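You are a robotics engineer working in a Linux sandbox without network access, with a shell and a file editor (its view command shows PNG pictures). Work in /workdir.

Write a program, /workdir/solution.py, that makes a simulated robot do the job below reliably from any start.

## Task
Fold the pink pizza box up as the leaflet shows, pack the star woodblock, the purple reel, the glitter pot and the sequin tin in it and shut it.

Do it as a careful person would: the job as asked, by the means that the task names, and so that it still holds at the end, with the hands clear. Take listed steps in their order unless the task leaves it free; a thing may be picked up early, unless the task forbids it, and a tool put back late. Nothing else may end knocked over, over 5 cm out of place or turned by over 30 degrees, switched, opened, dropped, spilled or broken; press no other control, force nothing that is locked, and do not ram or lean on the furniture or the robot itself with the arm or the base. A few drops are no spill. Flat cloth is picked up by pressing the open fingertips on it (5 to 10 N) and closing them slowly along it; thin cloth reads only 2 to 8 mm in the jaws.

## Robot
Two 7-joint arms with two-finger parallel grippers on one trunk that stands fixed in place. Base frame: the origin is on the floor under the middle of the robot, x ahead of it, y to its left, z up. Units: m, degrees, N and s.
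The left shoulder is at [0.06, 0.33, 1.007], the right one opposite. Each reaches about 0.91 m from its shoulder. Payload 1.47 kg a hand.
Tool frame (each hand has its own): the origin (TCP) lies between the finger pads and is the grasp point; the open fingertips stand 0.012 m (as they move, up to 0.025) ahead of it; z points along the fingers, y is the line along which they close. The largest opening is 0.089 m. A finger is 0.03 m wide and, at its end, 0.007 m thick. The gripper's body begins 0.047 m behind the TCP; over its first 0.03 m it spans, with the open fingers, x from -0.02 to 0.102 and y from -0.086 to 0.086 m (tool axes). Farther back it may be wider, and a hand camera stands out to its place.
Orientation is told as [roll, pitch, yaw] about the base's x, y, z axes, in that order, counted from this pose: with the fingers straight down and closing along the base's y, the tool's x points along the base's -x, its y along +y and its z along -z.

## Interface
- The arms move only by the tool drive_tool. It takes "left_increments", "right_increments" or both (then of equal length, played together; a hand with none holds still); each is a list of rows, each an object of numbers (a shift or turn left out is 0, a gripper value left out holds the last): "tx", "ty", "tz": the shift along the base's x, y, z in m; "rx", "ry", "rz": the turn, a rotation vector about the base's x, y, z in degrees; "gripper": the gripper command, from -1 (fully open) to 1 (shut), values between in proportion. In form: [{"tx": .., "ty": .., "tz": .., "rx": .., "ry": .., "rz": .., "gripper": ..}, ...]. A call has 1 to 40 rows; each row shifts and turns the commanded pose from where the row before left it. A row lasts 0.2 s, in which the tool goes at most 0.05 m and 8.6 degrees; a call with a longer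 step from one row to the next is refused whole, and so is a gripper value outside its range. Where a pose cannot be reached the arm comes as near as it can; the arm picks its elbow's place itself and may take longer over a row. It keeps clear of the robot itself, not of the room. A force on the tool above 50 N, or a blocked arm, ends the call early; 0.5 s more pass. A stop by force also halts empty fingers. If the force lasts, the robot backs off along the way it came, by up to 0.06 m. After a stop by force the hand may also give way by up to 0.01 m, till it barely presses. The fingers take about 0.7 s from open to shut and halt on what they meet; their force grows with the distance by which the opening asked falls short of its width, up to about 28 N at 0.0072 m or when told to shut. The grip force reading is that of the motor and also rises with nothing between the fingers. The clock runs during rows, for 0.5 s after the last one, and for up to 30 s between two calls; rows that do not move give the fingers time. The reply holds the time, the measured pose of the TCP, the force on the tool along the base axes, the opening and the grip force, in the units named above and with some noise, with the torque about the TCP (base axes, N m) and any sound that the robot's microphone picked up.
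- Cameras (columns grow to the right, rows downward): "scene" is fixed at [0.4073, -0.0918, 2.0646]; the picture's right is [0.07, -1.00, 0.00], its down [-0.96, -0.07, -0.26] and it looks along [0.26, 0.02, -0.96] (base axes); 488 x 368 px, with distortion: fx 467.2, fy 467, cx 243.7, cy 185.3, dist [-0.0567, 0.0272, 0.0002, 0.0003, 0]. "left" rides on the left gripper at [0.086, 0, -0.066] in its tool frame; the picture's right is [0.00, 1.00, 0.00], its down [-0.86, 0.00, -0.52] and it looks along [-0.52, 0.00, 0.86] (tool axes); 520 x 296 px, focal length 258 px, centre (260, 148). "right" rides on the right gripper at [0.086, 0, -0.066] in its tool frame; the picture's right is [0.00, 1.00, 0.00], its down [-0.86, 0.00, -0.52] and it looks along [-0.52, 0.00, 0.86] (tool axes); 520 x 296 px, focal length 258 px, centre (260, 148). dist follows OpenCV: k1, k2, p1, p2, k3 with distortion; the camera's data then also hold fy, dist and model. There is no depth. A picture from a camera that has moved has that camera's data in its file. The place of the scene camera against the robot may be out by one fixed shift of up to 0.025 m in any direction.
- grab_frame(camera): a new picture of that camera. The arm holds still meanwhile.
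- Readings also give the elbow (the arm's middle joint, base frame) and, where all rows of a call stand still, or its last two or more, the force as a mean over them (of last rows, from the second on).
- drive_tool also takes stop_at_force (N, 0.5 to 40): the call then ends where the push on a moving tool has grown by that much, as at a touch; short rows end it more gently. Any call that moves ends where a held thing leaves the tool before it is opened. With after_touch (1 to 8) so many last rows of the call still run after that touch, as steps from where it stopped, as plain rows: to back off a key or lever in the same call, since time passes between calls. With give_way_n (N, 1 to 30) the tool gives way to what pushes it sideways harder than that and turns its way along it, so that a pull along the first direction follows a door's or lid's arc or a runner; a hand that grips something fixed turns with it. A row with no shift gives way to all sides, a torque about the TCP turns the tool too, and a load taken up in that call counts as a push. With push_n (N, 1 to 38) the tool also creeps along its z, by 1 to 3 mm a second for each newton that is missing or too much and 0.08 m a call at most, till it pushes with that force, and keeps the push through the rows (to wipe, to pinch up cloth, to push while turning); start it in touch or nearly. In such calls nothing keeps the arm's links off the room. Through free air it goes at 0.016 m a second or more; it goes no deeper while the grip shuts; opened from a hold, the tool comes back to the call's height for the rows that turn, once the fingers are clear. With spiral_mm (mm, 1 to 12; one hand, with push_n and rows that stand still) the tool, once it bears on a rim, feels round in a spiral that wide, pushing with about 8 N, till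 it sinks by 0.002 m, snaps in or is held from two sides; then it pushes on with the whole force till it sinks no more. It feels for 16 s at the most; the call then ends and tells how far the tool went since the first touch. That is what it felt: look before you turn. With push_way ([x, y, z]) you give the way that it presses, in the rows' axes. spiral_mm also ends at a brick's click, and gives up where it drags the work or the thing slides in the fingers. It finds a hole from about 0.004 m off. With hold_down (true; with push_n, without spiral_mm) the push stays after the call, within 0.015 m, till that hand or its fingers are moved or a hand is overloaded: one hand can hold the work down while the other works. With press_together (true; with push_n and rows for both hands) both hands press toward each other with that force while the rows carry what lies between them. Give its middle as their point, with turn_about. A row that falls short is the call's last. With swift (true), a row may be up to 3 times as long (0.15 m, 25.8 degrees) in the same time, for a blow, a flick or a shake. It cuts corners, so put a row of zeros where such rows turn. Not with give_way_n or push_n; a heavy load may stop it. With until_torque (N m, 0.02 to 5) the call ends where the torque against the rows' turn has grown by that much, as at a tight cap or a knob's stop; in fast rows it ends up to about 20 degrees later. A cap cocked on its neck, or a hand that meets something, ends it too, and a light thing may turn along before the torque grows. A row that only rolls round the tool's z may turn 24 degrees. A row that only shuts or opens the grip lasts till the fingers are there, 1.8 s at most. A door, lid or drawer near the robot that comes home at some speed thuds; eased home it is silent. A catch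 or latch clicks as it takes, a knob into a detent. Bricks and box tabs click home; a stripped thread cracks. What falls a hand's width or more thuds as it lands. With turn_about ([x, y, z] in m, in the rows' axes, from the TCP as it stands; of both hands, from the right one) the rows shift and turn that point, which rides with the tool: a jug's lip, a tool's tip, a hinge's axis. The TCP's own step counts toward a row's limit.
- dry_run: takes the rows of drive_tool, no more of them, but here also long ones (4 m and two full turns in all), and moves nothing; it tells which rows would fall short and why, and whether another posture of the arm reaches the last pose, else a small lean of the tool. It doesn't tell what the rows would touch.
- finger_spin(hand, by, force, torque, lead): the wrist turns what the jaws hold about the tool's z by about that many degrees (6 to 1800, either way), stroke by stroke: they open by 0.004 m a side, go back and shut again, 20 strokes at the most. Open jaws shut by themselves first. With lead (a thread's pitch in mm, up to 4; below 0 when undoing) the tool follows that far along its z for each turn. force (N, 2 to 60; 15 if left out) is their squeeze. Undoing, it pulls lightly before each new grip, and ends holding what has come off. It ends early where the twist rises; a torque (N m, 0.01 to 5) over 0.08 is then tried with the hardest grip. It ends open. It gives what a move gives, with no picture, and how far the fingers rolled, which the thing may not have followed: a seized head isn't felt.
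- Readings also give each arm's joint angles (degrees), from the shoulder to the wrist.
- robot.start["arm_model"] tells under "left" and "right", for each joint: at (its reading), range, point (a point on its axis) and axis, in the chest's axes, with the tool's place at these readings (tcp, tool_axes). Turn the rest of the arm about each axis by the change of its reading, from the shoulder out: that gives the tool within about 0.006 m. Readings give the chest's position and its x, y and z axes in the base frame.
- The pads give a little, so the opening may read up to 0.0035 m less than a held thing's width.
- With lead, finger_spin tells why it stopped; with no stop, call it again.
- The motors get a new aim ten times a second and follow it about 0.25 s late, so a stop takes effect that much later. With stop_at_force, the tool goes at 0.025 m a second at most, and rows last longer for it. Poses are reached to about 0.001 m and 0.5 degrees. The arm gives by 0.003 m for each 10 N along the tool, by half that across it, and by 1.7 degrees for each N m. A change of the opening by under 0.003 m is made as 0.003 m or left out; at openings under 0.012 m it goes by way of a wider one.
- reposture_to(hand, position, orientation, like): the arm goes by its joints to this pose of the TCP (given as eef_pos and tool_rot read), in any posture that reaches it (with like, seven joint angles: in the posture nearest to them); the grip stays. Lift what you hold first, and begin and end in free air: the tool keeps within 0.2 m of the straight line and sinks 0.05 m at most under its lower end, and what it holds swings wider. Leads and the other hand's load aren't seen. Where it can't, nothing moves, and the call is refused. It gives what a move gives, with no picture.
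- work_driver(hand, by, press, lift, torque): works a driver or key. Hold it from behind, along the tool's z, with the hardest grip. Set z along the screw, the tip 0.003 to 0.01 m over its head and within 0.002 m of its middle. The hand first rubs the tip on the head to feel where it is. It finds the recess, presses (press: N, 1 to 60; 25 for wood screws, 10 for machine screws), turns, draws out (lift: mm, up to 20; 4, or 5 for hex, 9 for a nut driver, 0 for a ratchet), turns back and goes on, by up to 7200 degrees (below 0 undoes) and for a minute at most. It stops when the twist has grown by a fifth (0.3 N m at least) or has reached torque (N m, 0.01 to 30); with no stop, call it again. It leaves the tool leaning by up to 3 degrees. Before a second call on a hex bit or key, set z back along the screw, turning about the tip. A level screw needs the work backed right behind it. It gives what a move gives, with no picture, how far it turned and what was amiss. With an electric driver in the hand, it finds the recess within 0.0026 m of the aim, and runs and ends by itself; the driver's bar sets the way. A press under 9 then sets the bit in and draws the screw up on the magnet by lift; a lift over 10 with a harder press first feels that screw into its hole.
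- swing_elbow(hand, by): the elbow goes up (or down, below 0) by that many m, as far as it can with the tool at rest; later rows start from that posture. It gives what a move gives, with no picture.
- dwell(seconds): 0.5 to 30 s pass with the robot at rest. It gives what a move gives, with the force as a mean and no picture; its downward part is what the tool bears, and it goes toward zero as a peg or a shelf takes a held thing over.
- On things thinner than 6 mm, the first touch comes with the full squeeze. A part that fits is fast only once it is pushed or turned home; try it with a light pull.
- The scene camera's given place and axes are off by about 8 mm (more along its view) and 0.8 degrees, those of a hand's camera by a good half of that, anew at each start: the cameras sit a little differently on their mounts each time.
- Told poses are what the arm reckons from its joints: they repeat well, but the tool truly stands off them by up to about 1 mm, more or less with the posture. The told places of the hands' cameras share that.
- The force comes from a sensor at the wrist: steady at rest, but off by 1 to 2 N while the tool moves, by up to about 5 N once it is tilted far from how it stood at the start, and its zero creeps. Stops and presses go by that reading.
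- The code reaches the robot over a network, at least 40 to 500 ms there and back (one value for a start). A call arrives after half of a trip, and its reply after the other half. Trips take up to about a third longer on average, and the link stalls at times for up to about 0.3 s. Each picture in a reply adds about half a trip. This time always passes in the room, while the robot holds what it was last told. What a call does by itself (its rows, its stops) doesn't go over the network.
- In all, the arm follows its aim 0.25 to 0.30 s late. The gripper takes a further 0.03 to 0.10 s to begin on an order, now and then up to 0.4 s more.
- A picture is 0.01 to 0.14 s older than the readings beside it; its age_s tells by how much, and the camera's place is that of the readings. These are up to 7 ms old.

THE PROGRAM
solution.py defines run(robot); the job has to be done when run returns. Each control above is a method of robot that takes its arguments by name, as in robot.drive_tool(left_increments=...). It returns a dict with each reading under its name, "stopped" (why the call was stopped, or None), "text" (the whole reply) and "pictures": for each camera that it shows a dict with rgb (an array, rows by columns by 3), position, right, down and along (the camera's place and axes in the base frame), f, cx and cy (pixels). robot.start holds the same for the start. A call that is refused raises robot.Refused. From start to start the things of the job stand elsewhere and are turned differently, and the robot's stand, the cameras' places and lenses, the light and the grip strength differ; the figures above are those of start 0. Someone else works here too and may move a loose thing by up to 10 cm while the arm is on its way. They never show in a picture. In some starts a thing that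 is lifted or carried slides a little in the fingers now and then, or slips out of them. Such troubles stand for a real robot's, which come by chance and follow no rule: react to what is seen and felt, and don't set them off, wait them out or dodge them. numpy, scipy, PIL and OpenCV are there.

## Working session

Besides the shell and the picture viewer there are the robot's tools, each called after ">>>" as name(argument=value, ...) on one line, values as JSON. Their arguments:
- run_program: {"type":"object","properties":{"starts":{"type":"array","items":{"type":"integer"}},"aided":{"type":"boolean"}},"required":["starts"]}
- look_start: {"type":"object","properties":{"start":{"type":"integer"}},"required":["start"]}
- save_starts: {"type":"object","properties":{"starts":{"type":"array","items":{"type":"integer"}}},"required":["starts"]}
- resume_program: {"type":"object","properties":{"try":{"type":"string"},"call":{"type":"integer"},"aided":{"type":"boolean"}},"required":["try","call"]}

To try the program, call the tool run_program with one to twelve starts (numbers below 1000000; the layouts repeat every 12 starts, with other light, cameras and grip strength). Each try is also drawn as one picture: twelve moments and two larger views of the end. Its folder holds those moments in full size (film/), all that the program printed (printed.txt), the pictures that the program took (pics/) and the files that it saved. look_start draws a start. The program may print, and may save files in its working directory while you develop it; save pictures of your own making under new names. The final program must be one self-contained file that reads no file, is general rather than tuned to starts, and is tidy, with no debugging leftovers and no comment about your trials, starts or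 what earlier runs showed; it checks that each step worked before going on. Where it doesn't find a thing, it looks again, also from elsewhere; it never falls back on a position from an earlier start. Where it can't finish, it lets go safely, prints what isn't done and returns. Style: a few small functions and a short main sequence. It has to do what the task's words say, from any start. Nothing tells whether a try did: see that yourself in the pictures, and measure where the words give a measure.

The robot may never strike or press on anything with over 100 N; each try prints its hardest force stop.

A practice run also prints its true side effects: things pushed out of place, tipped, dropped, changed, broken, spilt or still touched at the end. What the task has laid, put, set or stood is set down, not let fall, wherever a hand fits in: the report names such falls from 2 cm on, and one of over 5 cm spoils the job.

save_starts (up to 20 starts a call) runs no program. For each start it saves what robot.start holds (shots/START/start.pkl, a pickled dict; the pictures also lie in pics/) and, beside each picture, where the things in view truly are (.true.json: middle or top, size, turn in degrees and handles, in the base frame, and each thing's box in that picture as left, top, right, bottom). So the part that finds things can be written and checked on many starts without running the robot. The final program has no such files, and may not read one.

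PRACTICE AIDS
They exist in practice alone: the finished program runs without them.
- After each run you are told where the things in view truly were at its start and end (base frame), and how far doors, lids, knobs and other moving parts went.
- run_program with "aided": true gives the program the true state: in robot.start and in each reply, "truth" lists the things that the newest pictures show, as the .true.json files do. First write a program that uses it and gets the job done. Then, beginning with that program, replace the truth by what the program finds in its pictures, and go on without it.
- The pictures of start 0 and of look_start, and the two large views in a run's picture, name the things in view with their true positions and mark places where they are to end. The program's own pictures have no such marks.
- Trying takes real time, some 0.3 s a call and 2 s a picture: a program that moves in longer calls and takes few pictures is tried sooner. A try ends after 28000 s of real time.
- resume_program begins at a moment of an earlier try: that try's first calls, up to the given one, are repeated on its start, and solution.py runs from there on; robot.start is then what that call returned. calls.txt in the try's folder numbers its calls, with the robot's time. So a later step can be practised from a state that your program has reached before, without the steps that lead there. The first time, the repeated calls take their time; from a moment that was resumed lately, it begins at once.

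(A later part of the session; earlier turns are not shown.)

```bash
cd /workdir; cat src/5_fold.py
```

```text
# ---------------------------------------------------------------- folding

def on_panel(crease, out, inward, radius, angle):
    """A point on the back of a panel folded from out toward inward, and the way to push it on."""
    push = inward * cos(angle) - out * sin(angle)
    return crease + ((out * cos(angle) + inward * sin(angle)) * radius - push * 1.5) * MM, push


def require(angles, name, low, high):
    if not low <= angles[name] <= high:
        raise Failed(f'{name} stands at {angles[name]:.0f} degrees')


def fold_side(job, s):
    """Lift the near side from below, bend it well over, and let it spring back to upright."""
    clamp(job, 'side', job.front_hand, -45, 25)
    box, hand = job.box, job.lid_hand
    out, crease = box.ex * s, box.at(81.5 * s, 35, 1.5)
    across = max(0, 3 + SIDE[hand.side] * azimuth(-out))
    skew = turned(-UP * SIDE[hand.side] * across)  # keeps the elbow away from the trunk

    def pose(angle):
        R = skew @ leaning(-out, np.interp(angle, (50, 125), (48, 25)), box.ey)
        return touching(*on_panel(crease, out, UP, 28, angle), R, .036, out)

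    first = np.clip(box.angles['side', s], 0, 90) - 33
    start, R, opening = pose(first)
    hand.travel((start + out * .03 * (first < 0), R, opening))
    hand.follow([pose(a) for a in sweep(first, 125)], .008)
    for angle in range(133, 170, 5):
        hand.follow([pose(angle)], .008, pause=2)
        if hand.force @ on_panel(crease, out, UP, 28, 140)[1] < -11:
            break
    job.call('dwell', seconds=25)
    hand.follow([pose(a) for a in sweep(angle, 70, 16)], .012)
    ears = [('front ear', s), ('back ear', s)]
    job.box = box.changed(angles=dict.fromkeys(ears, -10))
    angles = inspect(job, hand, 120, .3, [(('side', s), 0, 130)] + [(ear, -45, -1) for ear in ears])
    require(angles, ('side', s), 75, 105)
    job.front_hand.rest()


def hold_for_front(job):
    clamp(job, 'front', job.lid_hand, 30)
    return job.box, job.front_hand


def hold_for_lid(job):
    clamp(job, 'lid', job.front_hand, 5)
    return job.box, job.lid_hand


def fold_ear(job, name, s):
    """Sweep an ear right round against its side, from where it springs back to square."""
    front = name == 'front ear'
    box, hand = hold_for_front(job) if front else hold_for_lid(job)
    sign = -1 if front else 1
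    out, inward = box.ey * sign, -box.ex * s
    upright = hand.reaches(box.at(130 * s, 120 * sign, 45), aim(-UP, out))
    R = leaning(-inward, 0 if upright else 13, out)

    def pose(angle):
        radius = np.interp(angle, (0, 60, 120, 170), (46, 36, 30, 28))
        return touching(*on_panel(box.at(83.5 * s, 83.5 * sign, 20), out, inward, radius, angle), R)

    def at_side(angle, z):
        return touching(box.at(s * (83 + 36.5 * cos(angle)), 55 * sign, z), inward, R)

    first = min(-40, box.angles[name, s] - 22)
    hand.travel(pose(first), .09)
    hand.follow([pose(a) for a in sweep(first, 172)], .008, pause=2)
    hand.follow([pose(a) for a in sweep(172, 100, 15)], .012)
    hand.shift(UP * .035)
    if front:  # the sweep has spread the side a little
        hand.follow([at_side(55, 55), at_side(55, 20)], .02)
        hand.follow([at_side(93, 20)], .008, pause=1)
        hand.follow([at_side(70, 20), at_side(70, 55)], .012)
    angles = inspect(job, hand, 150 * sign, .28, [((name, s), -20, 130)])
    require(angles, (name, s), 70, 125)


def on_front(box, x, wall, roll, radius):
    """A point on the back of the inner wall, with the front wall raised and rolled so far."""
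    crease = box.at(x, -86.5, 1.5)
    for width, angle in ((38.5, wall), (6, wall + min(roll * .85, 90))):
        crease = crease + (UP * sin(angle) - box.ey * cos(angle)) * width * MM
    return on_panel(crease, -box.ey, UP, radius, wall + roll)


def raise_front(job):
    """Lift the front by its jutting corner, stand it against the ears and bend it over them."""
    box, hand = hold_for_front(job)

    def pose(wall, roll):
        skew = turned(UP * SIDE[hand.side] * np.interp(wall, (20, 70), (15, 0)))
        R = leaning(skew @ box.ey, np.interp(roll, (0, 110), (48, 25)), box.ex)
        point, push = on_front(box, np.interp(wall, (20, 90), (-66, -50)), wall, roll, 26)
        return touching(point, push, R, .036, -box.ey)

    start, R, opening = pose(-13, 0)
    hand.travel((start - box.ey * .035, R, opening))
    hand.follow([pose(a, 0) for a in sweep(-13, 93, 5)], .008, pause=2)
    hand.follow([pose(93, a) for a in sweep(0, 120)], .008, pause=6)
    hand.follow([pose(93, a) for a in sweep(120, 56, 16)]
                + [pose(a, 56) for a in sweep(93, 45, 16)], .012)
    hand.shift(UP * .02 - box.ey * .03)
    job.box = box.changed(angles={'front wall': 52, 'wall top': 46})
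    angles = inspect(job, hand, -100, .28, [('front wall', 0, 90), ('wall top', 0, 100)])
    require(angles, 'front wall', 25, 100)


def roll_front(box, hand):
    """Roll the inner wall down with one finger behind the front wall, and pinch the two shut."""
    def rolling(roll):
        behind = box.at(0, -88.5, np.interp(roll, (50, 120, 180), (22, 14, 16)))
        return spanning(behind, on_front(box, 0, 90, roll, 24)[0], box.ex)

    def pinching(opening, z):
        return by_tip(box.at(0, -87.5 + opening / 2, z), aim(-UP, box.ex), opening * MM)

    start, R, opening = rolling(50)
    hand.travel((start - box.ey * .06, R, opening))
    hand.follow([rolling(a) for a in sweep(50, 150, 5)], .008, pause=2)
    hand.follow([pinching(24, 13), pinching(27, 6)], .004, pause=2)
    for opening in (24, 21, 18, 15, 12):
        hand.follow([pinching(opening, 6)], .003, pause=3)
    hand.jaws(0.)
    doubled = hand.opening < .013
    hand.jaws(.03)
    if not doubled:
        raise Failed('the inner wall did not come against the front wall')


def lock_front(job):
    """Double the front wall over the ears, and press on it until both tabs have clicked home."""
    box, hand = hold_for_front(job)
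    if not job.clicks:
        roll_front(box, hand)
    for x in (0, -45, 45):
        if job.clicks < 2 or not x:
            hand.travel(by_tip(box.at(x, -82, 52), aim(-UP, box.ex), 0.), .03 if x else .085)
        if job.clicks < 2:
            hand.touch_down()
            hand.press(15)
            hand.release()
    if not job.clicks:
        raise Failed('the tabs did not click into their slots')
    job.box = box.changed(angles=LOCKED)
    require(inspect(job, hand, -80, .28, [('front wall', 40, 100)]), 'front wall', 80, 100)
    job.box = job.box.changed(angles=LOCKED)
    job.lid_hand.rest()


def lid_axes(box, angle):
    """The directions along the lid and out of its inner face, when raised by that angle."""
    return box.ey * cos(angle) + UP * sin(angle), UP * cos(angle) - box.ey * sin(angle)


def on_lid(box, x, radius, angle, off=0):
    along, normal = lid_axes(box, angle)
    return box.at(x, 86.5, 1.5) + (along * radius + normal * off) * MM


def raise_back(job):
    """Lift the lid by its jutting wing until the back wall stands, and let it sink back."""
    box, hand = hold_for_lid(job)

    def pose(angle):
        R = leaning(-box.ey, min(48, 90 - angle), box.ex)
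        wing = on_lid(box, -105, 170, angle, -1.5)
        return touching(wing, lid_axes(box, angle)[1], R, .04, box.ey)

    start, R, opening = pose(-7)
    hand.travel((start + box.ey * .04, R, opening), .19)
    hand.follow([pose(a) for a in sweep(-7, 20, 3)], .01)
    hand.follow([pose(a) for a in sweep(20, 92, 5)], .02, pause=2)
    hand.follow([pose(a) for a in sweep(92, 32, 6)], .02, pause=1)
    hand.shift(lid_axes(box, 35)[0] * .075)
    require(inspect(job, hand, 190, .36, [('back wall', 0, 80)]), 'back wall', 15, 70)


def start_crease(job, s):
    """Pinch a wing (s is its side) or the flap (s is 0) of the raised lid and twist it inward."""
    box, hand = hold_for_lid(job)
    name, lid = ('wing', s) if s else 'flap', box.angles['back wall'] + box.angles['lid']
    along, normal = lid_axes(box, lid)
    clear = .075 if s else .04

    def pose(angle, opening, back=0.):
        out = (box.ex * s if s else along) * cos(angle) + normal * sin(angle)
        if s:
            R, tip = aim(-along, out * s), on_lid(box, 77 * s, 170, lid) + out * .027
        else:
            R, tip = aim(-out, box.ex), on_lid(box, 0, 201.5, lid) + out * .012
        return by_tip(tip - R[:, 2] * back, R, opening)

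    hand.travel(pose(0, .055, clear), .22)
    hand.follow([pose(0, .055)], .012)
    hand.follow([pose(0, .01), pose(0, 0.)], .004)
    hand.jaws(0.)
    if not .001 < hand.opening < .007:
        raise Failed(f'{name} is not between the fingers')
    hand.follow([pose(a, 0.) for a in sweep(0, 100)], .012, pause=1)
    hand.follow([pose(a, 0.) for a in sweep(100, 55)], .02)
    hand.jaws(.03)
    hand.follow([pose(55, .03, clear)], .02)
    require(inspect(job, hand, 190, .36, [(name, 0, 110)]), name, 25, 110)


def lid_pose(box, angle):
    R = leaning(box.ey, 25, box.ex)
    return touching(on_lid(box, 0, 75, angle, 1.5), -lid_axes(box, angle)[1], R)


def hold_lid_flat(job):
    """Press the lid onto the table, which tips the tray up."""
    hand, box = job.front_hand, job.box
    if not hand.pressing:
        hand.travel(lid_pose(box, 55), .17)
        hand.follow([lid_pose(box, a) for a in sweep(55, 6)], .008)
        hand.hold_down(22)


def let_lid_up(job):
    hand = job.front_hand
    hand.pressing = False
    hand.follow([lid_pose(job.box, a) for a in sweep(3, 45)], .005)
    find_box(job)


def finish_crease(job, s, fold):
    """With the lid held flat, push a wing or the flap over to that angle."""
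    hold_lid_flat(job)
    box, hand = job.box, job.lid_hand
    out = box.ex * s if s else box.ey
    crease = box.at(77 * s, 240 if s else 288, 1.5)
    R = leaning(box.ex * s * .3 - box.ey, 25, box.ex)
    face = box.ey * abs(R[:, 1] @ box.ey) * .007 - UP * .003
    corner = R[:, 0] * s * .015 - face if s else face

    def pose(angle):
        point, _ = on_panel(crease, out, UP, np.interp(angle, (90, 130), (15, 21)), angle)
        return by_tip(point + corner, R, 0.)

    hand.travel((pose(90)[0] + out * .028, R, 0.), .08)
    hand.follow([pose(a) for a in sweep(90, fold)], .008, pause=1)
    if s:
        hand.press(8, [{}] * 12)
        hand.pressing = False
    hand.follow([pose(a) for a in sweep(fold, 85, 16)], .012)
    hand.shift(UP * .04)


def finish_creases(job):
    """The wings are to stand square. The flap stays springy, since that keeps the lid shut."""
    aims = {('wing', -1): (-1, 166, 84), ('wing', 1): (1, 166, 84), 'flap': (0, 122, 51)}
    due = list(aims)
    for _ in range(3):
        job.lid_hand.rest()
        job.front_hand.release()
        inspect(job, job.front_hand, -20, .33)
        for name in due:
            finish_crease(job, *aims[name][:2])
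        job.lid_hand.rest()
        job.box = job.box.changed(angles={name: aims[name][2] + 8 for name in due})
        let_lid_up(job)
        angles = inspect(job, job.lid_hand, 190, .36,
                         [('back wall', 10, 60)] + [(name, 30, 130) for name in aims])
        due = [name for name in aims if angles[name] < aims[name][2]]
        if not due:
            return
    for name in due:
        require(angles, name, aims[name][2] - 8, 125)
```

>>> run_program(starts=[12,16,21,22,23,13])

```text
start 12: the program ran to its end; ended at 1108 s after 466 calls; force stops 0; side effects: none; picture: runs/045_start12/film.png
truly, at the start (base frame, m): pink pizza box middle [0.672, -0.222, 0.741], turned 10.0 degrees; star woodblock middle [0.779, 0.016, 0.752], turned -37.0 degrees; pink pizza box inside top [0.672, -0.22, 0.743], turned 10.0 degrees; purple reel middle [0.697, 0.182, 0.75], turned -25.0 degrees; glitter pot middle [0.612, 0.229, 0.752], turned 99.0 degrees; sequin tin middle [0.882, -0.176, 0.75], turned -95.0 degrees; pink pizza box left back ear middle [0.554, -0.137, 0.741], turned to 0.0 degrees (shut 90.0, open 0.0); pink pizza box left side middle [0.573, -0.24, 0.741], turned to 0.0 degrees (shut 90.0, open 0.0); pink pizza box lid flap middle [0.618, 0.075, 0.741], turned to 0.0 degrees (shut 90.0, open 0.0); pink pizza box left lid wing middle [0.545, -0.033, 0.741], turned to 0.0 degrees (shut 90.0, open 0.0); pink pizza box back wall middle [0.653, -0.118, 0.741], turned to -0.0 degrees (shut 90.0, open 0.0); pink pizza box left front ear middle [0.592, -0.345, 0.741], turned to 0.0 degrees (shut 90.0, open 0.0); pink pizza box lid middle [0.635, -0.019, 0.741], turned to 0.0 degrees (shut 90.0, open 0.0);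 pink pizza box front wall middle [0.691, -0.326, 0.741], turned to -0.0 degrees (shut 90.0, open 0.0); pink pizza box right lid wing middle [0.724, 0.0, 0.741], turned to 0.0 degrees (shut 90.0, open 0.0); pink pizza box wall top middle [0.695, -0.348, 0.741], turned to 0.0 degrees (shut 90.0, open 0.0)
truly, at the end (base frame, m): pink pizza box middle [0.589, 0.077, 0.741], turned -178.0 degrees; star woodblock middle [0.733, 0.307, 0.752], turned -2.0 degrees; pink pizza box inside top [0.589, 0.076, 0.743], turned -178.0 degrees; purple reel middle [0.788, 0.228, 0.75], turned -17.0 degrees; glitter pot middle [0.653, 0.307, 0.752], turned 107.0 degrees; sequin tin middle [0.786, -0.232, 0.75], turned -82.0 degrees; pink pizza box lid flap middle [0.599, -0.186, 0.852], turned to 60.4 degrees (shut 90.0, open 0.0); pink pizza box right lid wing middle [0.521, -0.113, 0.813], turned to 96.3 degrees (shut 90.0, open 0.0); pink pizza box wall top middle [0.585, 0.161, 0.78], turned to 81.9 degrees (shut 90.0, open 0.0); pink pizza box front wall middle [0.585, 0.164, 0.761], turned to 89.2 degrees (shut 90.0, open 0.0); pink pizza box inner wall middle [0.586, 0.157, 0.762], turned to 96.9 degrees (shut 90.0, open 0.0)
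truly, parts that move: pink pizza box left back ear turns from 90 (shut) to 0 (open) degrees: 0 at the start, -18.7 to 172 on the way, 92 at the end; pink pizza box left side turns from 90 (shut) to 0 (open) degrees: 0 at the start, 0 to 142.4 on the way, 88.3 at the end; pink pizza box lid flap turns from 90 (shut) to 0 (open) degrees: 0 at the start, 0 to 113.2 on the way, 60.4 at the end; pink pizza box left lid wing turns from 90 (shut) to 0 (open) degrees: 0 at the start, 0 to 161.5 on the way, 90.1 at the end; pink pizza box back wall turns from 90 (shut) to 0 (open) degrees: -0 at the start, -0.3 to 83.9 on the way, 29.1 at the end; pink pizza box left front ear turns from 90 (shut) to 0 (open) degrees: 0 at the start, -18.8 to 162.4 on the way, 89.5 at the end; pink pizza box lid turns from 90 (shut) to 0 (open) degrees: 0 at the start, -0.6 to 1.6 on the way, -0.6 at the end; pink pizza box front wall turns from 90 (shut) to 0 (open) degrees: -0 at the start, -0 to 91.2 on the way, 89.2 at the end
bringing the blank to the edge: the purple reel has been moved
creasing the wings and the flap: the box is not where it was
creasing the wings and the flap: the box is not where it was
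creasing the wings and the flap: the box is not where it was
creasing the wings and the flap: the box is not where it was
Not done: creasing the wings and the flap, and what comes after it.

start 16: the program ran to its end; ended at 1271 s after 565 calls; force stops 0; side effects: none; picture: runs/045_start16/film.png
truly, at the start (base frame, m): pink pizza box middle [0.642, -0.334, 0.741], turned 6.0 degrees; star woodblock middle [0.638, 0.179, 0.752], turned 124.0 degrees; pink pizza box inside top [0.642, -0.332, 0.743], turned 6.0 degrees; purple reel middle [0.868, 0.13, 0.75], turned -111.0 degrees; glitter pot middle [0.821, -0.206, 0.752], turned 76.0 degrees; sequin tin middle [0.718, -0.56, 0.75], turned -7.0 degrees; pink pizza box left front ear middle [0.553, -0.45, 0.741], turned to 0.0 degrees (shut 90.0, open 0.0); pink pizza box left side middle [0.542, -0.344, 0.741], turned to 0.0 degrees (shut 90.0, open 0.0); pink pizza box front wall middle [0.653, -0.439, 0.741], turned to -0.0 degrees (shut 90.0, open 0.0); pink pizza box wall top middle [0.655, -0.461, 0.741], turned to 0.0 degrees (shut 90.0, open 0.0); pink pizza box inner wall middle [0.658, -0.483, 0.741], turned to 0.0 degrees (shut 90.0, open 0.0); pink pizza box left back ear middle [0.532, -0.239, 0.741], turned to 0.0 degrees (shut 90.0, open 0.0); pink pizza box back wall middle [0.631, -0.228, 0.741], turned to -0.0 degrees (shut 90.0, open 0.0); pink pizza box right front ear middle [0.753, -0.429, 0.741], turned to 0.0 degrees (shut 90.0, open 0.0); pink pizza box right side middle [0.742, -0.323, 0.741], turned to 0.0 degrees (shut 90.0, open 0.0); pink pizza box left lid wing middle [0.53, -0.135, 0.741], turned to 0.0 degrees (shut 90.0, open 0.0)
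truly, at the end (base frame, m): pink pizza box middle [0.55, 0.078, 0.741], turned -179.0 degrees; pink pizza box inside top [0.55, 0.077, 0.743], turned -179.0 degrees; pink pizza box wall top middle [0.548, 0.162, 0.78], turned to 83.7 degrees (shut 90.0, open 0.0); pink pizza box front wall middle [0.548, 0.165, 0.761], turned to 89.3 degrees (shut 90.0, open 0.0); pink pizza box inner wall middle [0.548, 0.158, 0.762], turned to 95.5 degrees (shut 90.0, open 0.0); pink pizza box lid flap middle [0.548, 0.154, 0.765], turned to 85.8 degrees (shut 90.0, open 0.0); pink pizza box right side middle [0.468, 0.077, 0.761], turned to 88.9 degrees (shut 90.0, open 0.0); pink pizza box right lid wing middle [0.473, 0.073, 0.765], turned to 92.9 degrees (shut 90.0, open 0.0)
truly, parts that move: pink pizza box left front ear turns from 90 (shut) to 0 (open) degrees: 0 at the start, -14.7 to 160.3 on the way, 89.5 at the end; pink pizza box left side turns from 90 (shut) to 0 (open) degrees: 0 at the start, 0 to 141.1 on the way, 88.9 at the end; pink pizza box front wall turns from 90 (shut) to 0 (open) degrees: -0 at the start, -0 to 91.3 on the way, 89.3 at the end; pink pizza box wall top turns from 90 (shut) to 0 (open) degrees: 0 at the start, 0 to 97.7 on the way, 83.7 at the end; pink pizza box inner wall turns from 90 (shut) to 0 (open) degrees: 0 at the start, 0 to 109.4 on the way, 95.5 at the end; pink pizza box left back ear turns from 90 (shut) to 0 (open) degrees: 0 at the start, -14.6 to 171.3 on the way, 90.3 at the end; pink pizza box back wall turns from 90 (shut) to 0 (open) degrees: -0 at the start, -0.4 to 90.7 on the way, 86.9 at the end; pink pizza box right front ear turns from 90 (shut) to 0 (open) degrees: 0 at the start, -27.6 to 163.8 on the way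, 89.5 at the end
packing the star woodblock: the star woodblock has been moved
The box is folded, packed and shut.

start 21: the program ran to its end; ended at 1005 s after 509 calls; force stops 0; side effects: none; picture: runs/045_start21/film.png
truly, at the start (base frame, m): pink pizza box middle [0.639, 0.023, 0.741], turned -175.0 degrees; star woodblock middle [0.828, 0.152, 0.752], turned -121.0 degrees; pink pizza box inside top [0.639, 0.021, 0.743], turned -175.0 degrees; purple reel middle [0.74, 0.246, 0.75], turned 78.0 degrees; glitter pot middle [0.814, -0.155, 0.752], turned -76.0 degrees; sequin tin middle [0.799, -0.319, 0.75], turned -2.0 degrees; pink pizza box right front ear middle [0.53, 0.121, 0.741], turned to 0.0 degrees (shut 90.0, open 0.0); pink pizza box inner wall middle [0.626, 0.172, 0.741], turned to 0.0 degrees (shut 90.0, open 0.0); pink pizza box wall top middle [0.628, 0.15, 0.741], turned to 0.0 degrees (shut 90.0, open 0.0); pink pizza box front wall middle [0.63, 0.128, 0.741], turned to -0.0 degrees (shut 90.0, open 0.0); pink pizza box right side middle [0.538, 0.014, 0.741], turned to 0.0 degrees (shut 90.0, open 0.0); pink pizza box right lid wing middle [0.565, -0.193, 0.741], turned to 0.0 degrees (shut 90.0, open 0.0); pink pizza box right back ear middle [0.547, -0.09, 0.741], turned to 0.0 degrees (shut 90.0, open 0.0); pink pizza box left front ear middle [0.73, 0.137, 0.741], turned to 0.0 degrees (shut 90.0, open 0.0); pink pizza box lid middle [0.656, -0.183, 0.741], turned to 0.0 degrees (shut 90.0, open 0.0); pink pizza box left side middle [0.739, 0.031, 0.741], turned to 0.0 degrees (shut 90.0, open 0.0)
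truly, at the end (base frame, m): pink pizza box middle [0.549, -0.076, 0.741], turned -2.0 degrees; pink pizza box inside top [0.549, -0.075, 0.743], turned -2.0 degrees; purple reel middle [0.58, -0.051, 0.753], turned 82.0 degrees; pink pizza box wall top middle [0.546, -0.16, 0.78], turned to 83.1 degrees (shut 90.0, open 0.0); pink pizza box inner wall middle [0.546, -0.156, 0.762], turned to 96.2 degrees (shut 90.0, open 0.0); pink pizza box left side middle [0.467, -0.073, 0.761], turned to 88.8 degrees (shut 90.0, open 0.0)
truly, parts that move: pink pizza box right front ear turns from 90 (shut) to 0 (open) degrees: 0 at the start, -27.9 to 165.9 on the way, 89.5 at the end; pink pizza box inner wall turns from 90 (shut) to 0 (open) degrees: 0 at the start, 0 to 108.5 on the way, 96.2 at the end; pink pizza box wall top turns from 90 (shut) to 0 (open) degrees: 0 at the start, 0 to 97.7 on the way, 83.1 at the end; pink pizza box front wall turns from 90 (shut) to 0 (open) degrees: -0 at the start, -0 to 90.9 on the way, 89.2 at the end; pink pizza box right side turns from 90 (shut) to 0 (open) degrees: 0 at the start, 0 to 146.1 on the way, 88.8 at the end; pink pizza box right lid wing turns from 90 (shut) to 0 (open) degrees: 0 at the start, 0 to 147.9 on the way, 86.7 at the end; pink pizza box right back ear turns from 90 (shut) to 0 (open) degrees: 0 at the start, -27.9 to 172 on the way, 90.4 at the end; pink pizza box left front ear turns from 90 (shut) to 0 (open) degrees: 0 at the start, -22.3 to 159.7 on the way, 89.5 at the end
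The box is folded, packed and shut.

start 22: the program ran to its end; ended at 748 s after 385 calls; force stops 0; side effects: none; picture: runs/045_start22/film.png
truly, at the start (base frame, m): pink pizza box middle [0.655, 0.031, 0.741], turned 169.0 degrees; star woodblock middle [0.769, 0.324, 0.752], turned -120.0 degrees; pink pizza box inside top [0.655, 0.029, 0.743], turned 169.0 degrees; purple reel middle [0.611, 0.269, 0.75], turned 140.0 degrees; glitter pot middle [0.691, 0.261, 0.752], turned -27.0 degrees; sequin tin middle [0.825, -0.307, 0.75], turned -12.0 degrees; pink pizza box right lid wing middle [0.526, -0.157, 0.741], turned to 0.0 degrees (shut 90.0, open 0.0); pink pizza box right front ear middle [0.577, 0.155, 0.741], turned to 0.0 degrees (shut 90.0, open 0.0); pink pizza box right back ear middle [0.537, -0.053, 0.741], turned to 0.0 degrees (shut 90.0, open 0.0); pink pizza box lid middle [0.616, -0.172, 0.741], turned to 0.0 degrees (shut 90.0, open 0.0); pink pizza box lid flap middle [0.598, -0.266, 0.741], turned to 0.0 degrees (shut 90.0, open 0.0); pink pizza box right side middle [0.556, 0.05, 0.741], turned to 0.0 degrees (shut 90.0, open 0.0); pink pizza box inner wall middle [0.683, 0.179, 0.741], turned to 0.0 degrees (shut 90.0, open 0.0); pink pizza box wall top middle [0.679, 0.157, 0.741], turned to 0.0 degrees (shut 90.0, open 0.0); pink pizza box back wall middle [0.635, -0.073, 0.741], turned to -0.0 degrees (shut 90.0, open 0.0); pink pizza box front wall middle [0.675, 0.135, 0.741], turned to -0.0 degrees (shut 90.0, open 0.0)
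truly, at the end (base frame, m): pink pizza box middle [0.508, -0.062, 0.741], turned -3.0 degrees; star woodblock middle [0.769, 0.324, 0.752], turned -120.0 degrees; pink pizza box inside top [0.508, -0.06, 0.743], turned -3.0 degrees; purple reel middle [0.571, 0.352, 0.75], turned 149.0 degrees; glitter pot middle [0.691, 0.261, 0.752], turned -27.0 degrees; sequin tin middle [0.825, -0.307, 0.75], turned -12.0 degrees; pink pizza box lid flap middle [0.526, 0.24, 0.742], turned to 0.0 degrees (shut 90.0, open 0.0); pink pizza box left front ear middle [0.443, -0.144, 0.762], turned to 84.9 degrees (shut 90.0, open 0.0); pink pizza box wall top middle [0.502, -0.172, 0.775], turned to 47.0 degrees (shut 90.0, open 0.0); pink pizza box left lid wing middle [0.429, 0.152, 0.742], turned to 0.0 degrees (shut 90.0, open 0.0); pink pizza box inner wall middle [0.503, -0.153, 0.783], turned to 65.9 degrees (shut 90.0, open 0.0); pink pizza box front wall middle [0.502, -0.16, 0.757], turned to 51.8 degrees (shut 90.0, open 0.0); pink pizza box lid middle [0.52, 0.144, 0.742], turned to -0.0 degrees (shut 90.0, open 0.0); pink pizza box right front ear middle [0.563, -0.151, 0.763], turned to 85.5 degrees (shut 90.0, open 0.0); pink pizza box left side middle [0.425, -0.057, 0.761], turned to 85.4 degrees (shut 90.0, open 0.0)
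truly, parts that move: pink pizza box right lid wing turns from 90 (shut) to 0 (open) degrees: 0 at the start, 0 to 0 on the way, 0 at the end; pink pizza box right front ear turns from 90 (shut) to 0 (open) degrees: 0 at the start, -14.5 to 162.3 on the way, 85.5 at the end; pink pizza box right back ear turns from 90 (shut) to 0 (open) degrees: 0 at the start, -14.5 to 0 on the way, -0.4 at the end; pink pizza box lid turns from 90 (shut) to 0 (open) degrees: 0 at the start, -0.1 to 0.2 on the way, -0 at the end; pink pizza box lid flap turns from 90 (shut) to 0 (open) degrees: 0 at the start, 0 to 0 on the way, 0 at the end; pink pizza box right side turns from 90 (shut) to 0 (open) degrees: 0 at the start, 0 to 141.1 on the way, 84.3 at the end; pink pizza box inner wall turns from 90 (shut) to 0 (open) degrees: 0 at the start, 0 to 113.8 on the way, 65.9 at the end; pink pizza box wall top turns from 90 (shut) to 0 (open) degrees: 0 at the start, 0 to 82.7 on the way, 47 at the end
locking the front wall: the tabs did not click into their slots
locking the front wall: the tabs did not click into their slots
locking the front wall: the tabs did not click into their slots
locking the front wall: the tabs did not click into their slots
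Not done: locking the front wall, and what comes after it.

start 23: the program ran to its end; ended at 1002 s after 535 calls; force stops 0; side effects: none; picture: runs/045_start23/film.png
truly, at the start (base frame, m): pink pizza box middle [0.635, 0.076, 0.741], turned 174.0 degrees; star woodblock middle [0.701, 0.296, 0.752], turned -140.0 degrees; pink pizza box inside top [0.635, 0.074, 0.743], turned 174.0 degrees; purple reel middle [0.845, 0.277, 0.75], turned -155.0 degrees; glitter pot middle [0.784, -0.117, 0.752], turned 37.0 degrees; sequin tin middle [0.778, -0.232, 0.75], turned -20.0 degrees; pink pizza box right front ear middle [0.547, 0.193, 0.741], turned to 0.0 degrees (shut 90.0, open 0.0); pink pizza box right side middle [0.535, 0.087, 0.741], turned to 0.0 degrees (shut 90.0, open 0.0); pink pizza box inner wall middle [0.652, 0.225, 0.741], turned to 0.0 degrees (shut 90.0, open 0.0); pink pizza box wall top middle [0.649, 0.203, 0.741], turned to 0.0 degrees (shut 90.0, open 0.0); pink pizza box front wall middle [0.647, 0.181, 0.741], turned to -0.0 degrees (shut 90.0, open 0.0); pink pizza box right back ear middle [0.524, -0.018, 0.741], turned to 0.0 degrees (shut 90.0, open 0.0); pink pizza box left front ear middle [0.747, 0.171, 0.741], turned to 0.0 degrees (shut 90.0, open 0.0); pink pizza box back wall middle [0.624, -0.029, 0.741], turned to -0.0 degrees (shut 90.0, open 0.0); pink pizza box left side middle [0.735, 0.065, 0.741], turned to 0.0 degrees (shut 90.0, open 0.0)
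truly, at the end (base frame, m): pink pizza box inside top [0.545, -0.079, 0.743], turned -1.0 degrees; purple reel middle [0.576, -0.056, 0.753], turned -153.0 degrees; pink pizza box wall top middle [0.543, -0.164, 0.78], turned to 82.2 degrees (shut 90.0, open 0.0); pink pizza box front wall middle [0.543, -0.167, 0.761], turned to 89.3 degrees (shut 90.0, open 0.0); pink pizza box lid flap middle [0.543, -0.156, 0.765], turned to 87.9 degrees (shut 90.0, open 0.0); pink pizza box left side middle [0.463, -0.078, 0.761], turned to 88.8 degrees (shut 90.0, open 0.0); pink pizza box left lid wing middle [0.468, -0.075, 0.766], turned to 92.1 degrees (shut 90.0, open 0.0)
truly, parts that move: pink pizza box right front ear turns from 90 (shut) to 0 (open) degrees: 0 at the start, -18.9 to 163.8 on the way, 89.5 at the end; pink pizza box right side turns from 90 (shut) to 0 (open) degrees: 0 at the start, 0 to 142.4 on the way, 88.8 at the end; pink pizza box inner wall turns from 90 (shut) to 0 (open) degrees: 0 at the start, 0 to 109.1 on the way, 96.8 at the end; pink pizza box wall top turns from 90 (shut) to 0 (open) degrees: 0 at the start, 0 to 97.8 on the way, 82.2 at the end; pink pizza box front wall turns from 90 (shut) to 0 (open) degrees: -0 at the start, -0 to 91.4 on the way, 89.3 at the end; pink pizza box right back ear turns from 90 (shut) to 0 (open) degrees: 0 at the start, -18.9 to 172 on the way, 89.7 at the end; pink pizza box left front ear turns from 90 (shut) to 0 (open) degrees: 0 at the start, -16.9 to 160.4 on the way, 89.5 at the end; pink pizza box back wall turns from 90 (shut) to 0 (open) degrees: -0 at the start, -0.1 to 90.7 on the way, 88.3 at the end
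The box is folded, packed and shut.

start 13: the program ran to its end; ended at 1023 s after 514 calls; force stops 0; side effects: none; picture: runs/045_start13/film.png
truly, at the start (base frame, m): pink pizza box middle [0.639, 0.068, 0.741], turned -179.0 degrees; star woodblock middle [0.714, 0.363, 0.752], turned -156.0 degrees; pink pizza box inside top [0.639, 0.066, 0.743], turned -179.0 degrees; purple reel middle [0.757, 0.292, 0.75], turned -75.0 degrees; glitter pot middle [0.816, 0.082, 0.752], turned -32.0 degrees; sequin tin middle [0.772, -0.332, 0.75], turned -131.0 degrees; pink pizza box right lid wing middle [0.552, -0.143, 0.741], turned to 0.0 degrees (shut 90.0, open 0.0); pink pizza box right back ear middle [0.541, -0.039, 0.741], turned to 0.0 degrees (shut 90.0, open 0.0); pink pizza box lid middle [0.643, -0.138, 0.741], turned to 0.0 degrees (shut 90.0, open 0.0); pink pizza box back wall middle [0.641, -0.038, 0.741], turned to -0.0 degrees (shut 90.0, open 0.0); pink pizza box right side middle [0.538, 0.066, 0.741], turned to 0.0 degrees (shut 90.0, open 0.0); pink pizza box lid flap middle [0.645, -0.234, 0.741], turned to 0.0 degrees (shut 90.0, open 0.0); pink pizza box left lid wing middle [0.735, -0.139, 0.741], turned to 0.0 degrees (shut 90.0, open 0.0); pink pizza box left back ear middle [0.741, -0.035, 0.741], turned to 0.0 degrees (shut 90.0, open 0.0); pink pizza box right front ear middle [0.536, 0.173, 0.741], turned to 0.0 degrees (shut 90.0, open 0.0); pink pizza box left side middle [0.74, 0.07, 0.741], turned to 0.0 degrees (shut 90.0, open 0.0)
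truly, at the end (base frame, m): pink pizza box middle [0.546, -0.082, 0.741], turned -2.0 degrees; pink pizza box inside top [0.546, -0.08, 0.743], turned -2.0 degrees; glitter pot middle [0.514, -0.116, 0.755], turned -16.0 degrees; pink pizza box wall top middle [0.543, -0.165, 0.78], turned to 82.8 degrees (shut 90.0, open 0.0); pink pizza box inner wall middle [0.543, -0.162, 0.762], turned to 96.9 degrees (shut 90.0, open 0.0); pink pizza box left side middle [0.464, -0.079, 0.761], turned to 88.9 degrees (shut 90.0, open 0.0)
truly, parts that move: pink pizza box right lid wing turns from 90 (shut) to 0 (open) degrees: 0 at the start, 0 to 155.8 on the way, 86.8 at the end; pink pizza box right back ear turns from 90 (shut) to 0 (open) degrees: 0 at the start, -20.1 to 172 on the way, 90.2 at the end; pink pizza box lid turns from 90 (shut) to 0 (open) degrees: 0 at the start, -0.7 to 93 on the way, 93 at the end; pink pizza box back wall turns from 90 (shut) to 0 (open) degrees: -0 at the start, -0.1 to 90.7 on the way, 86.7 at the end; pink pizza box right side turns from 90 (shut) to 0 (open) degrees: 0 at the start, 0 to 142.9 on the way, 88.9 at the end; pink pizza box lid flap turns from 90 (shut) to 0 (open) degrees: 0 at the start, 0 to 113.7 on the way, 85.3 at the end; pink pizza box left lid wing turns from 90 (shut) to 0 (open) degrees: 0 at the start, 0 to 172 on the way, 93.7 at the end; pink pizza box left back ear turns from 90 (shut) to 0 (open) degrees: 0 at the start, -16.7 to 171.1 on the way, 90.1 at the end
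The box is folded, packed and shut.
```

View /workdir/runs/045_start22/film.png

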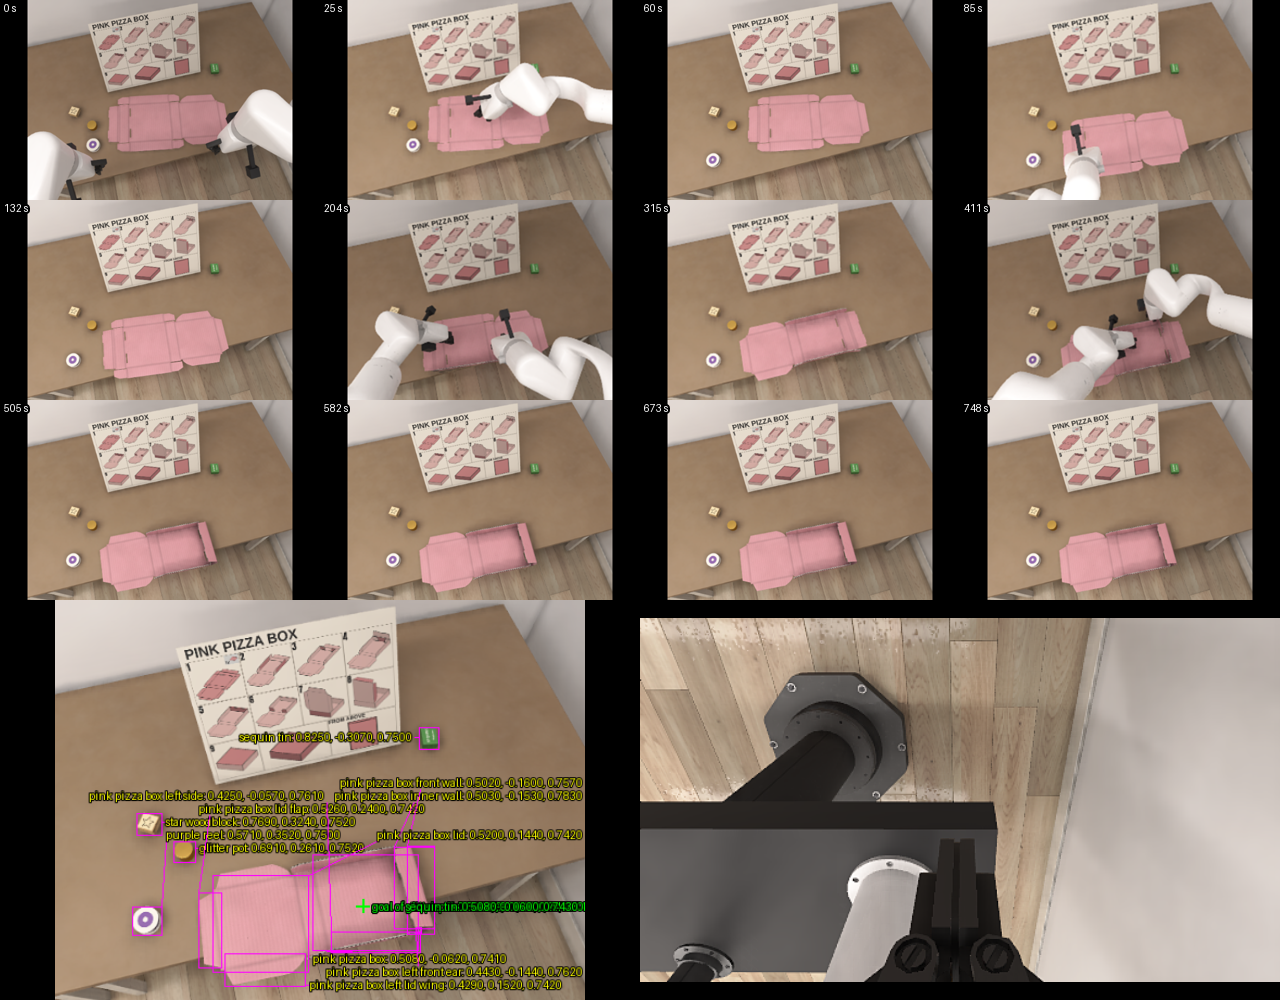

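```bash
cd /workdir; python3 dev/pics.py 045_start22 | tail -30; head -c 1500 runs/045_start22/calls.txt; ls runs/045_start22; cat dev/pics.py
```

```text
0r 4s 5s 10r 16r 21r 26r 30s 33l 37l 50s 62s 63s 67l 71l 76l 80l 86r 89r 93r 97r 101s 114r 130r 138s 142l 153s 163l 177l 193s 203s 212r 226r 239r 249r 286s 294r 331s 340s 348r 385s 394r
1 3.5 s reposture_to
2 6.8 s reposture_to
3 7.0 s grab_frame
4 7.7 s grab_frame
5 11.2 s drive_tool
6 12.1 s drive_tool
7 13.0 s drive_tool
8 13.1 s grab_frame
9 16.6 s drive_tool
10 17.4 s drive_tool
11 18.3 s drive_tool
12 19.2 s drive_tool
13 19.3 s grab_frame
14 25.0 s drive_tool
15 25.9 s drive_tool
16 26.8 s drive_tool
17 26.9 s grab_frame
18 30.4 s drive_tool
19 31.3 s drive_tool
20 32.1 s drive_tool
21 32.3 s grab_frame
22 33.4 s drive_tool
23 35.8 s reposture_to
24 36.6 s grab_frame
25 39.7 s drive_tool
26 40.5 s drive_tool
27 40.7 s grab_frame
28 42.3 s drive_tool
29 43.7 s drive_tool
30 43.9 s grab_frame
31 45.4 s drive_tool
32 47.2 s drive_tool
33 48.5 s drive_tool
34 50.8 s drive_tool
35 53.8 s drive_tool
36 54.9 s drive_tool
37 56.1 s drive_tool
38 57.8 s drive_tool
39 59.6 s reposture_to
40 59.7 s grab_frame
41 64.6 s drive_tool
42 66.1 s drive_tool
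43 67.7 s drive_tool
44 73.8 s drive_tool
45 75.2 s drive_tool
46 76.5 s drive_tool
47 77.7 s drive_tool
48 79.6 s reposture_to
49 79.7 s grab_frame
50 80.4 s grab_frame
51 83.6 s drive_tool
52 84.5 s drive_tool
53 85.3 s drive_tool
54 85.5 s grab_frame
55 89.0 s drive_tool
56 89.8 s drive_tool
57 90.0 s grab_frame
58 95.7 s drive_tool
59 96.5 s drive_tool
60 97.4 s drive_tool
61 97.5 s grab_frame
62 101.1 s drive_tool
63 102.0 s drive_tool
64 102.1 s grab_frame
65 103.2 s drive_tool
66 106.3 s reposture_to
67 108.9 s drive_tool
68 109.8 s drive_tool
69 109.9 s grab_frame
70 113.5 s drive_tool
71 114.3 s drive_tool
calls.txt
film
film.png
pics
printed.txt
solution.py
import sys,glob,json; A=sys.argv[1:]; sys.argv=sys.argv[:1]
exec(open('/workdir/dev/off.py').read())
def raw(run):
    run=glob.glob('/workdir/runs/'+run)[0]; out={}
    for f in sorted(glob.glob(run+'/pics/*.png'),key=lambda f:int(f.split('/')[-1].split('_')[0])):
        c=json.load(open(f[:-4]+'.json')); c['rgb']=cv2.imread(f)[:,:,::-1].copy(); n,cam=f.split('/')[-1][:-4].split('_')
        out[int(n)]=View(cam,c,{k:np.zeros(6) for k in ('scene','left','right')})
    return out
def label(v,k,sc=1):
    im=draw(None,v,sc); cv2.putText(im,f'{k} {v.camera}',(4,16),0,.55,(0,0,255),2); return im
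if A:
    V=raw(A[0])
    if len(A)==1: print(' '.join(f'{k}{V[k].camera[0]}' for k in V))
    else: sheet([label(V[int(k)],k,float(A[2]) if len(A)>2 else 1) for k in A[1].split(',')],int(A[3]) if len(A)>3 else 3)
```

```bash
cd /workdir; python3 dev/pics.py 045_start22 226,239,249,294,348,394 1.2 2; sed -n 225,300p runs/045_start22/calls.txt | tr '\n' ';'; cat runs/045_start22/printed.txt | head -30; cat dev/probe.py; cat dev/build.py; cat dev/plog.sh
```

```text
225 469.1 s drive_tool;226 470.6 s drive_tool;227 471.8 s drive_tool;228 473.2 s drive_tool;229 475.0 s drive_tool;230 476.5 s drive_tool;231 477.8 s drive_tool;232 479.2 s drive_tool;233 480.7 s drive_tool;234 482.6 s drive_tool;235 484.0 s drive_tool;236 485.2 s drive_tool;237 486.9 s drive_tool;238 488.4 s drive_tool;239 490.2 s drive_tool;240 491.7 s drive_tool;241 492.9 s drive_tool;242 494.9 s drive_tool;243 498.8 s reposture_to;244 500.3 s drive_tool;245 501.5 s drive_tool;246 503.0 s drive_tool;247 505.0 s reposture_to;248 505.1 s grab_frame;249 509.8 s drive_tool;250 511.3 s drive_tool;251 513.0 s drive_tool;252 514.8 s drive_tool;253 516.1 s drive_tool;254 518.8 s drive_tool;255 519.6 s drive_tool;256 519.7 s grab_frame;257 523.7 s drive_tool;258 525.2 s drive_tool;259 531.8 s drive_tool;260 533.9 s drive_tool;261 535.4 s drive_tool;262 536.9 s drive_tool;263 538.3 s drive_tool;264 539.8 s drive_tool;265 541.2 s drive_tool;266 542.3 s drive_tool;267 544.2 s drive_tool;268 545.9 s drive_tool;269 547.1 s drive_tool;270 548.6 s drive_tool;271 550.5 s drive_tool;272 551.9 s drive_tool;273 553.0 s drive_tool;274 554.5 s drive_tool;275 556.0 s drive_tool;276 557.8 s drive_tool;277 559.3 s drive_tool;278 561.1 s drive_tool;279 563.6 s drive_tool;280 564.5 s drive_tool;281 565.9 s drive_tool;282 567.8 s drive_tool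;283 569.2 s drive_tool;284 570.4 s drive_tool;285 572.5 s drive_tool;286 575.4 s reposture_to;287 576.9 s drive_tool;288 578.3 s drive_tool;289 579.8 s drive_tool;290 581.9 s reposture_to;291 582.0 s grab_frame;292 587.0 s drive_tool;293 588.5 s drive_tool;294 590.0 s drive_tool;295 592.3 s drive_tool;296 594.5 s drive_tool;297 595.6 s drive_tool;298 596.8 s drive_tool;299 598.8 s reposture_to;300 598.9 s grab_frame;locking the front wall: the tabs did not click into their slots
locking the front wall: the tabs did not click into their slots
locking the front wall: the tabs did not click into their slots
locking the front wall: the tabs did not click into their slots
Not done: locking the front wall, and what comes after it.


# ======== development probe
import pickle as _pk, time as _tm
np.set_printoptions(precision=1, suppress=True, linewidth=200)
_S={'left side':'Ls','right side':'Rs','left front ear':'Lfe','right front ear':'Rfe','left back ear':'Lbe','right back ear':'Rbe','front wall':'fw','wall top':'top','inner wall':'in','back wall':'bw','lid':'lid','lid flap':'flap','left lid wing':'Lw','right lid wing':'Rw'}
_T={}; _N=[0]; _LOG=open('probe.txt','a'); _F={}
def _p(*a): print(f'[{_N[0]}]',*a,file=_LOG,flush=True)
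def _short(job,n):
    if isinstance(n,tuple): n=('right ' if n[1]*job.box.mirror>0 else 'left ')+n[0].replace('wing','lid wing')
    return _S.get('lid flap' if n=='flap' else n)
_call=Job.call
def _c(self,control,**k):
    try: r=_call(self,control,**k)
    except Failed as e: _p('   >>',str(e)[:200]); raise
    _N[0]+=1
    if _N[0]>CALL+1000: raise SystemExit
    print(f'#### [{_N[0]}]',control,{a:(len(b) if a.endswith('increments') else b) for a,b in k.items()},'\n'+r['text'],file=open('texts.txt','a'))
    _F.clear(); _F.update({t['name'].replace('pink pizza box ',''):t for t in r.get('truth') or []}); _T.update(_F)
    extra=[l for l in r['text'].split('\n') if not re.match(r'(left|right)(_| joints allow)|chest|time_s',l) and 'as much as was asked' not in l and not re.fullmatch(r'stops so far: \d+, the hardest at \d+ N',l)]
    if extra and control!='grab_frame': _p('   >>',' | '.join(extra)[:260])
    if control=='grab_frame': _pk.dump((dict(_F),vars(self.box),{c:e.copy() for c,e in self.errors.items()},self.edge),open(f'state_{_N[0]:03d}_{k["camera"]}.pkl','wb'))
    return r
Job.call=_c
def _state(job):
    b=job.box; t=_T.get('pink pizza box'); tr={_S[k]:v['now'] for k,v in _F.items() if k in _S}
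    o=f"{b.origin[:2]/MM} {wrap(b.yaw):.1f}"+(f" err {np.r_[(b.origin-t['centre'])[:2]/MM,wrap(b.yaw-t['yaw'])]}" if t else '')
    return o+' '+' '.join(f"{_short(job,n)}={a:.0f}"+(f"/{tr[_short(job,n)]:.0f}" if _short(job,n) in tr else '') for n,a in b.angles.items() if n!='floor' and (a or abs(tr.get(_short(job,n),0))>2))
_Q=[0]; _fit=fit
def fit(*a,**k):
    r=_fit(*a,**k); _Q[0]=r[1]; return r
def _wrap(name):
    f=globals()[name]
    def g(job,*a,**k):
        try: return f(job,*a,**k)
        finally: _p(' ',name,f'q{_Q[0]:.2f}',_state(job))
    globals()[name]=g
for _n in ('inspect','calibrate'): _wrap(_n)
_attempt=attempt; _STEP=[0]
def attempt(job,what,step,*a,**k):
    _STEP[0]+=1
    if _STEP[0]<FIRST or _STEP[0]>LAST: return
    _p('STEP',_STEP[0],what,[x for x in a if not isinstance(x,Hand)],f"t={job.reading['time_s']:.0f}")
    _pk.dump((vars(job.box),job.errors,job.edge,[(h.asked,h.pressing,h.resting) for h in job.hands]),open(f'step_{_STEP[0]:02d}.pkl','wb'))
    def s(job,*a):
        try: return step(job,*a)
        except Failed as e:
            _p('!!!!',e,[job.reading[h.side+'_joint angles'] for h in job.hands if not h.resting]); raise
    return _attempt(job,what,s,*a,**({'tries':TRIES} if TRIES else k))
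_pick=pick
def pick(job,hand,view,thing,*a):
    r=_pick(job,hand,view,thing,*a); _p('  pick',thing.name,'fallen'*bool(thing.fallen),hand.side,r[0][:2]/MM,f'yaw {r[1]:.0f} tilt {r[2]} w {hand.opening}'); return r
_carry=carry
def carry(hand,places,*a):
    _carry(hand,places,*a); _p('  carried to',places[-1][0][:2]/MM)
_init=Job.__init__
def _i(self,robot):
    _init(self,robot)
    if RESUME:
        b,self.errors,self.edge,H=_pk.loads(RESUME); self.box=Box(b['origin'],b['yaw'],b['mirror'],b['angles']); _N[0]=CALL
        for h,s in zip(self.hands,H): h.asked,h.pressing,h.resting=s
Job.__init__=_i
"""build.py [final] | [first=N last=N tries=N from=runs/x]"""
import sys,glob,re,py_compile
src=''.join(open(f).read() for f in sorted(glob.glob('/workdir/src/*.py')))
A=dict(a.split('=') for a in sys.argv[1:] if '=' in a)
if 'final' not in sys.argv:
    first=int(A.get('first',1)); res=None; call=0
    if 'from' in A:
        res=open(f"/workdir/{A['from']}/step_{first:02d}.pkl",'rb').read()
        call=int(re.search(rf"\[(\d+)\] STEP {first} ",open(f"/workdir/{A['from']}/probe.txt").read()).group(1)); print('resume at call',call)
    src+=f"\nFIRST={first}; LAST={A.get('last',99)}; TRIES={A.get('tries',0)}; RESUME={res!r}; CALL={call}\n"+open('/workdir/dev/probe.py').read()
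    if 'extra' in A: src+=open('/workdir/dev/'+A['extra']).read()
open('/workdir/solution.py','w').write(src); py_compile.compile('/workdir/solution.py',doraise=True); exec(src.replace("open('probe.txt','a')","None"),{}); print(src.count('\n'),'lines')
#!/bin/bash
# plog.sh run-glob [from] [n]
for d in /workdir/runs/$1; do echo "== $d"; cut -c1-${W:-250} $d/probe.txt | tail -n +${2:-1} | head -${3:-200}; tail -${P:-4} $d/printed.txt | cut -c1-200; done
```

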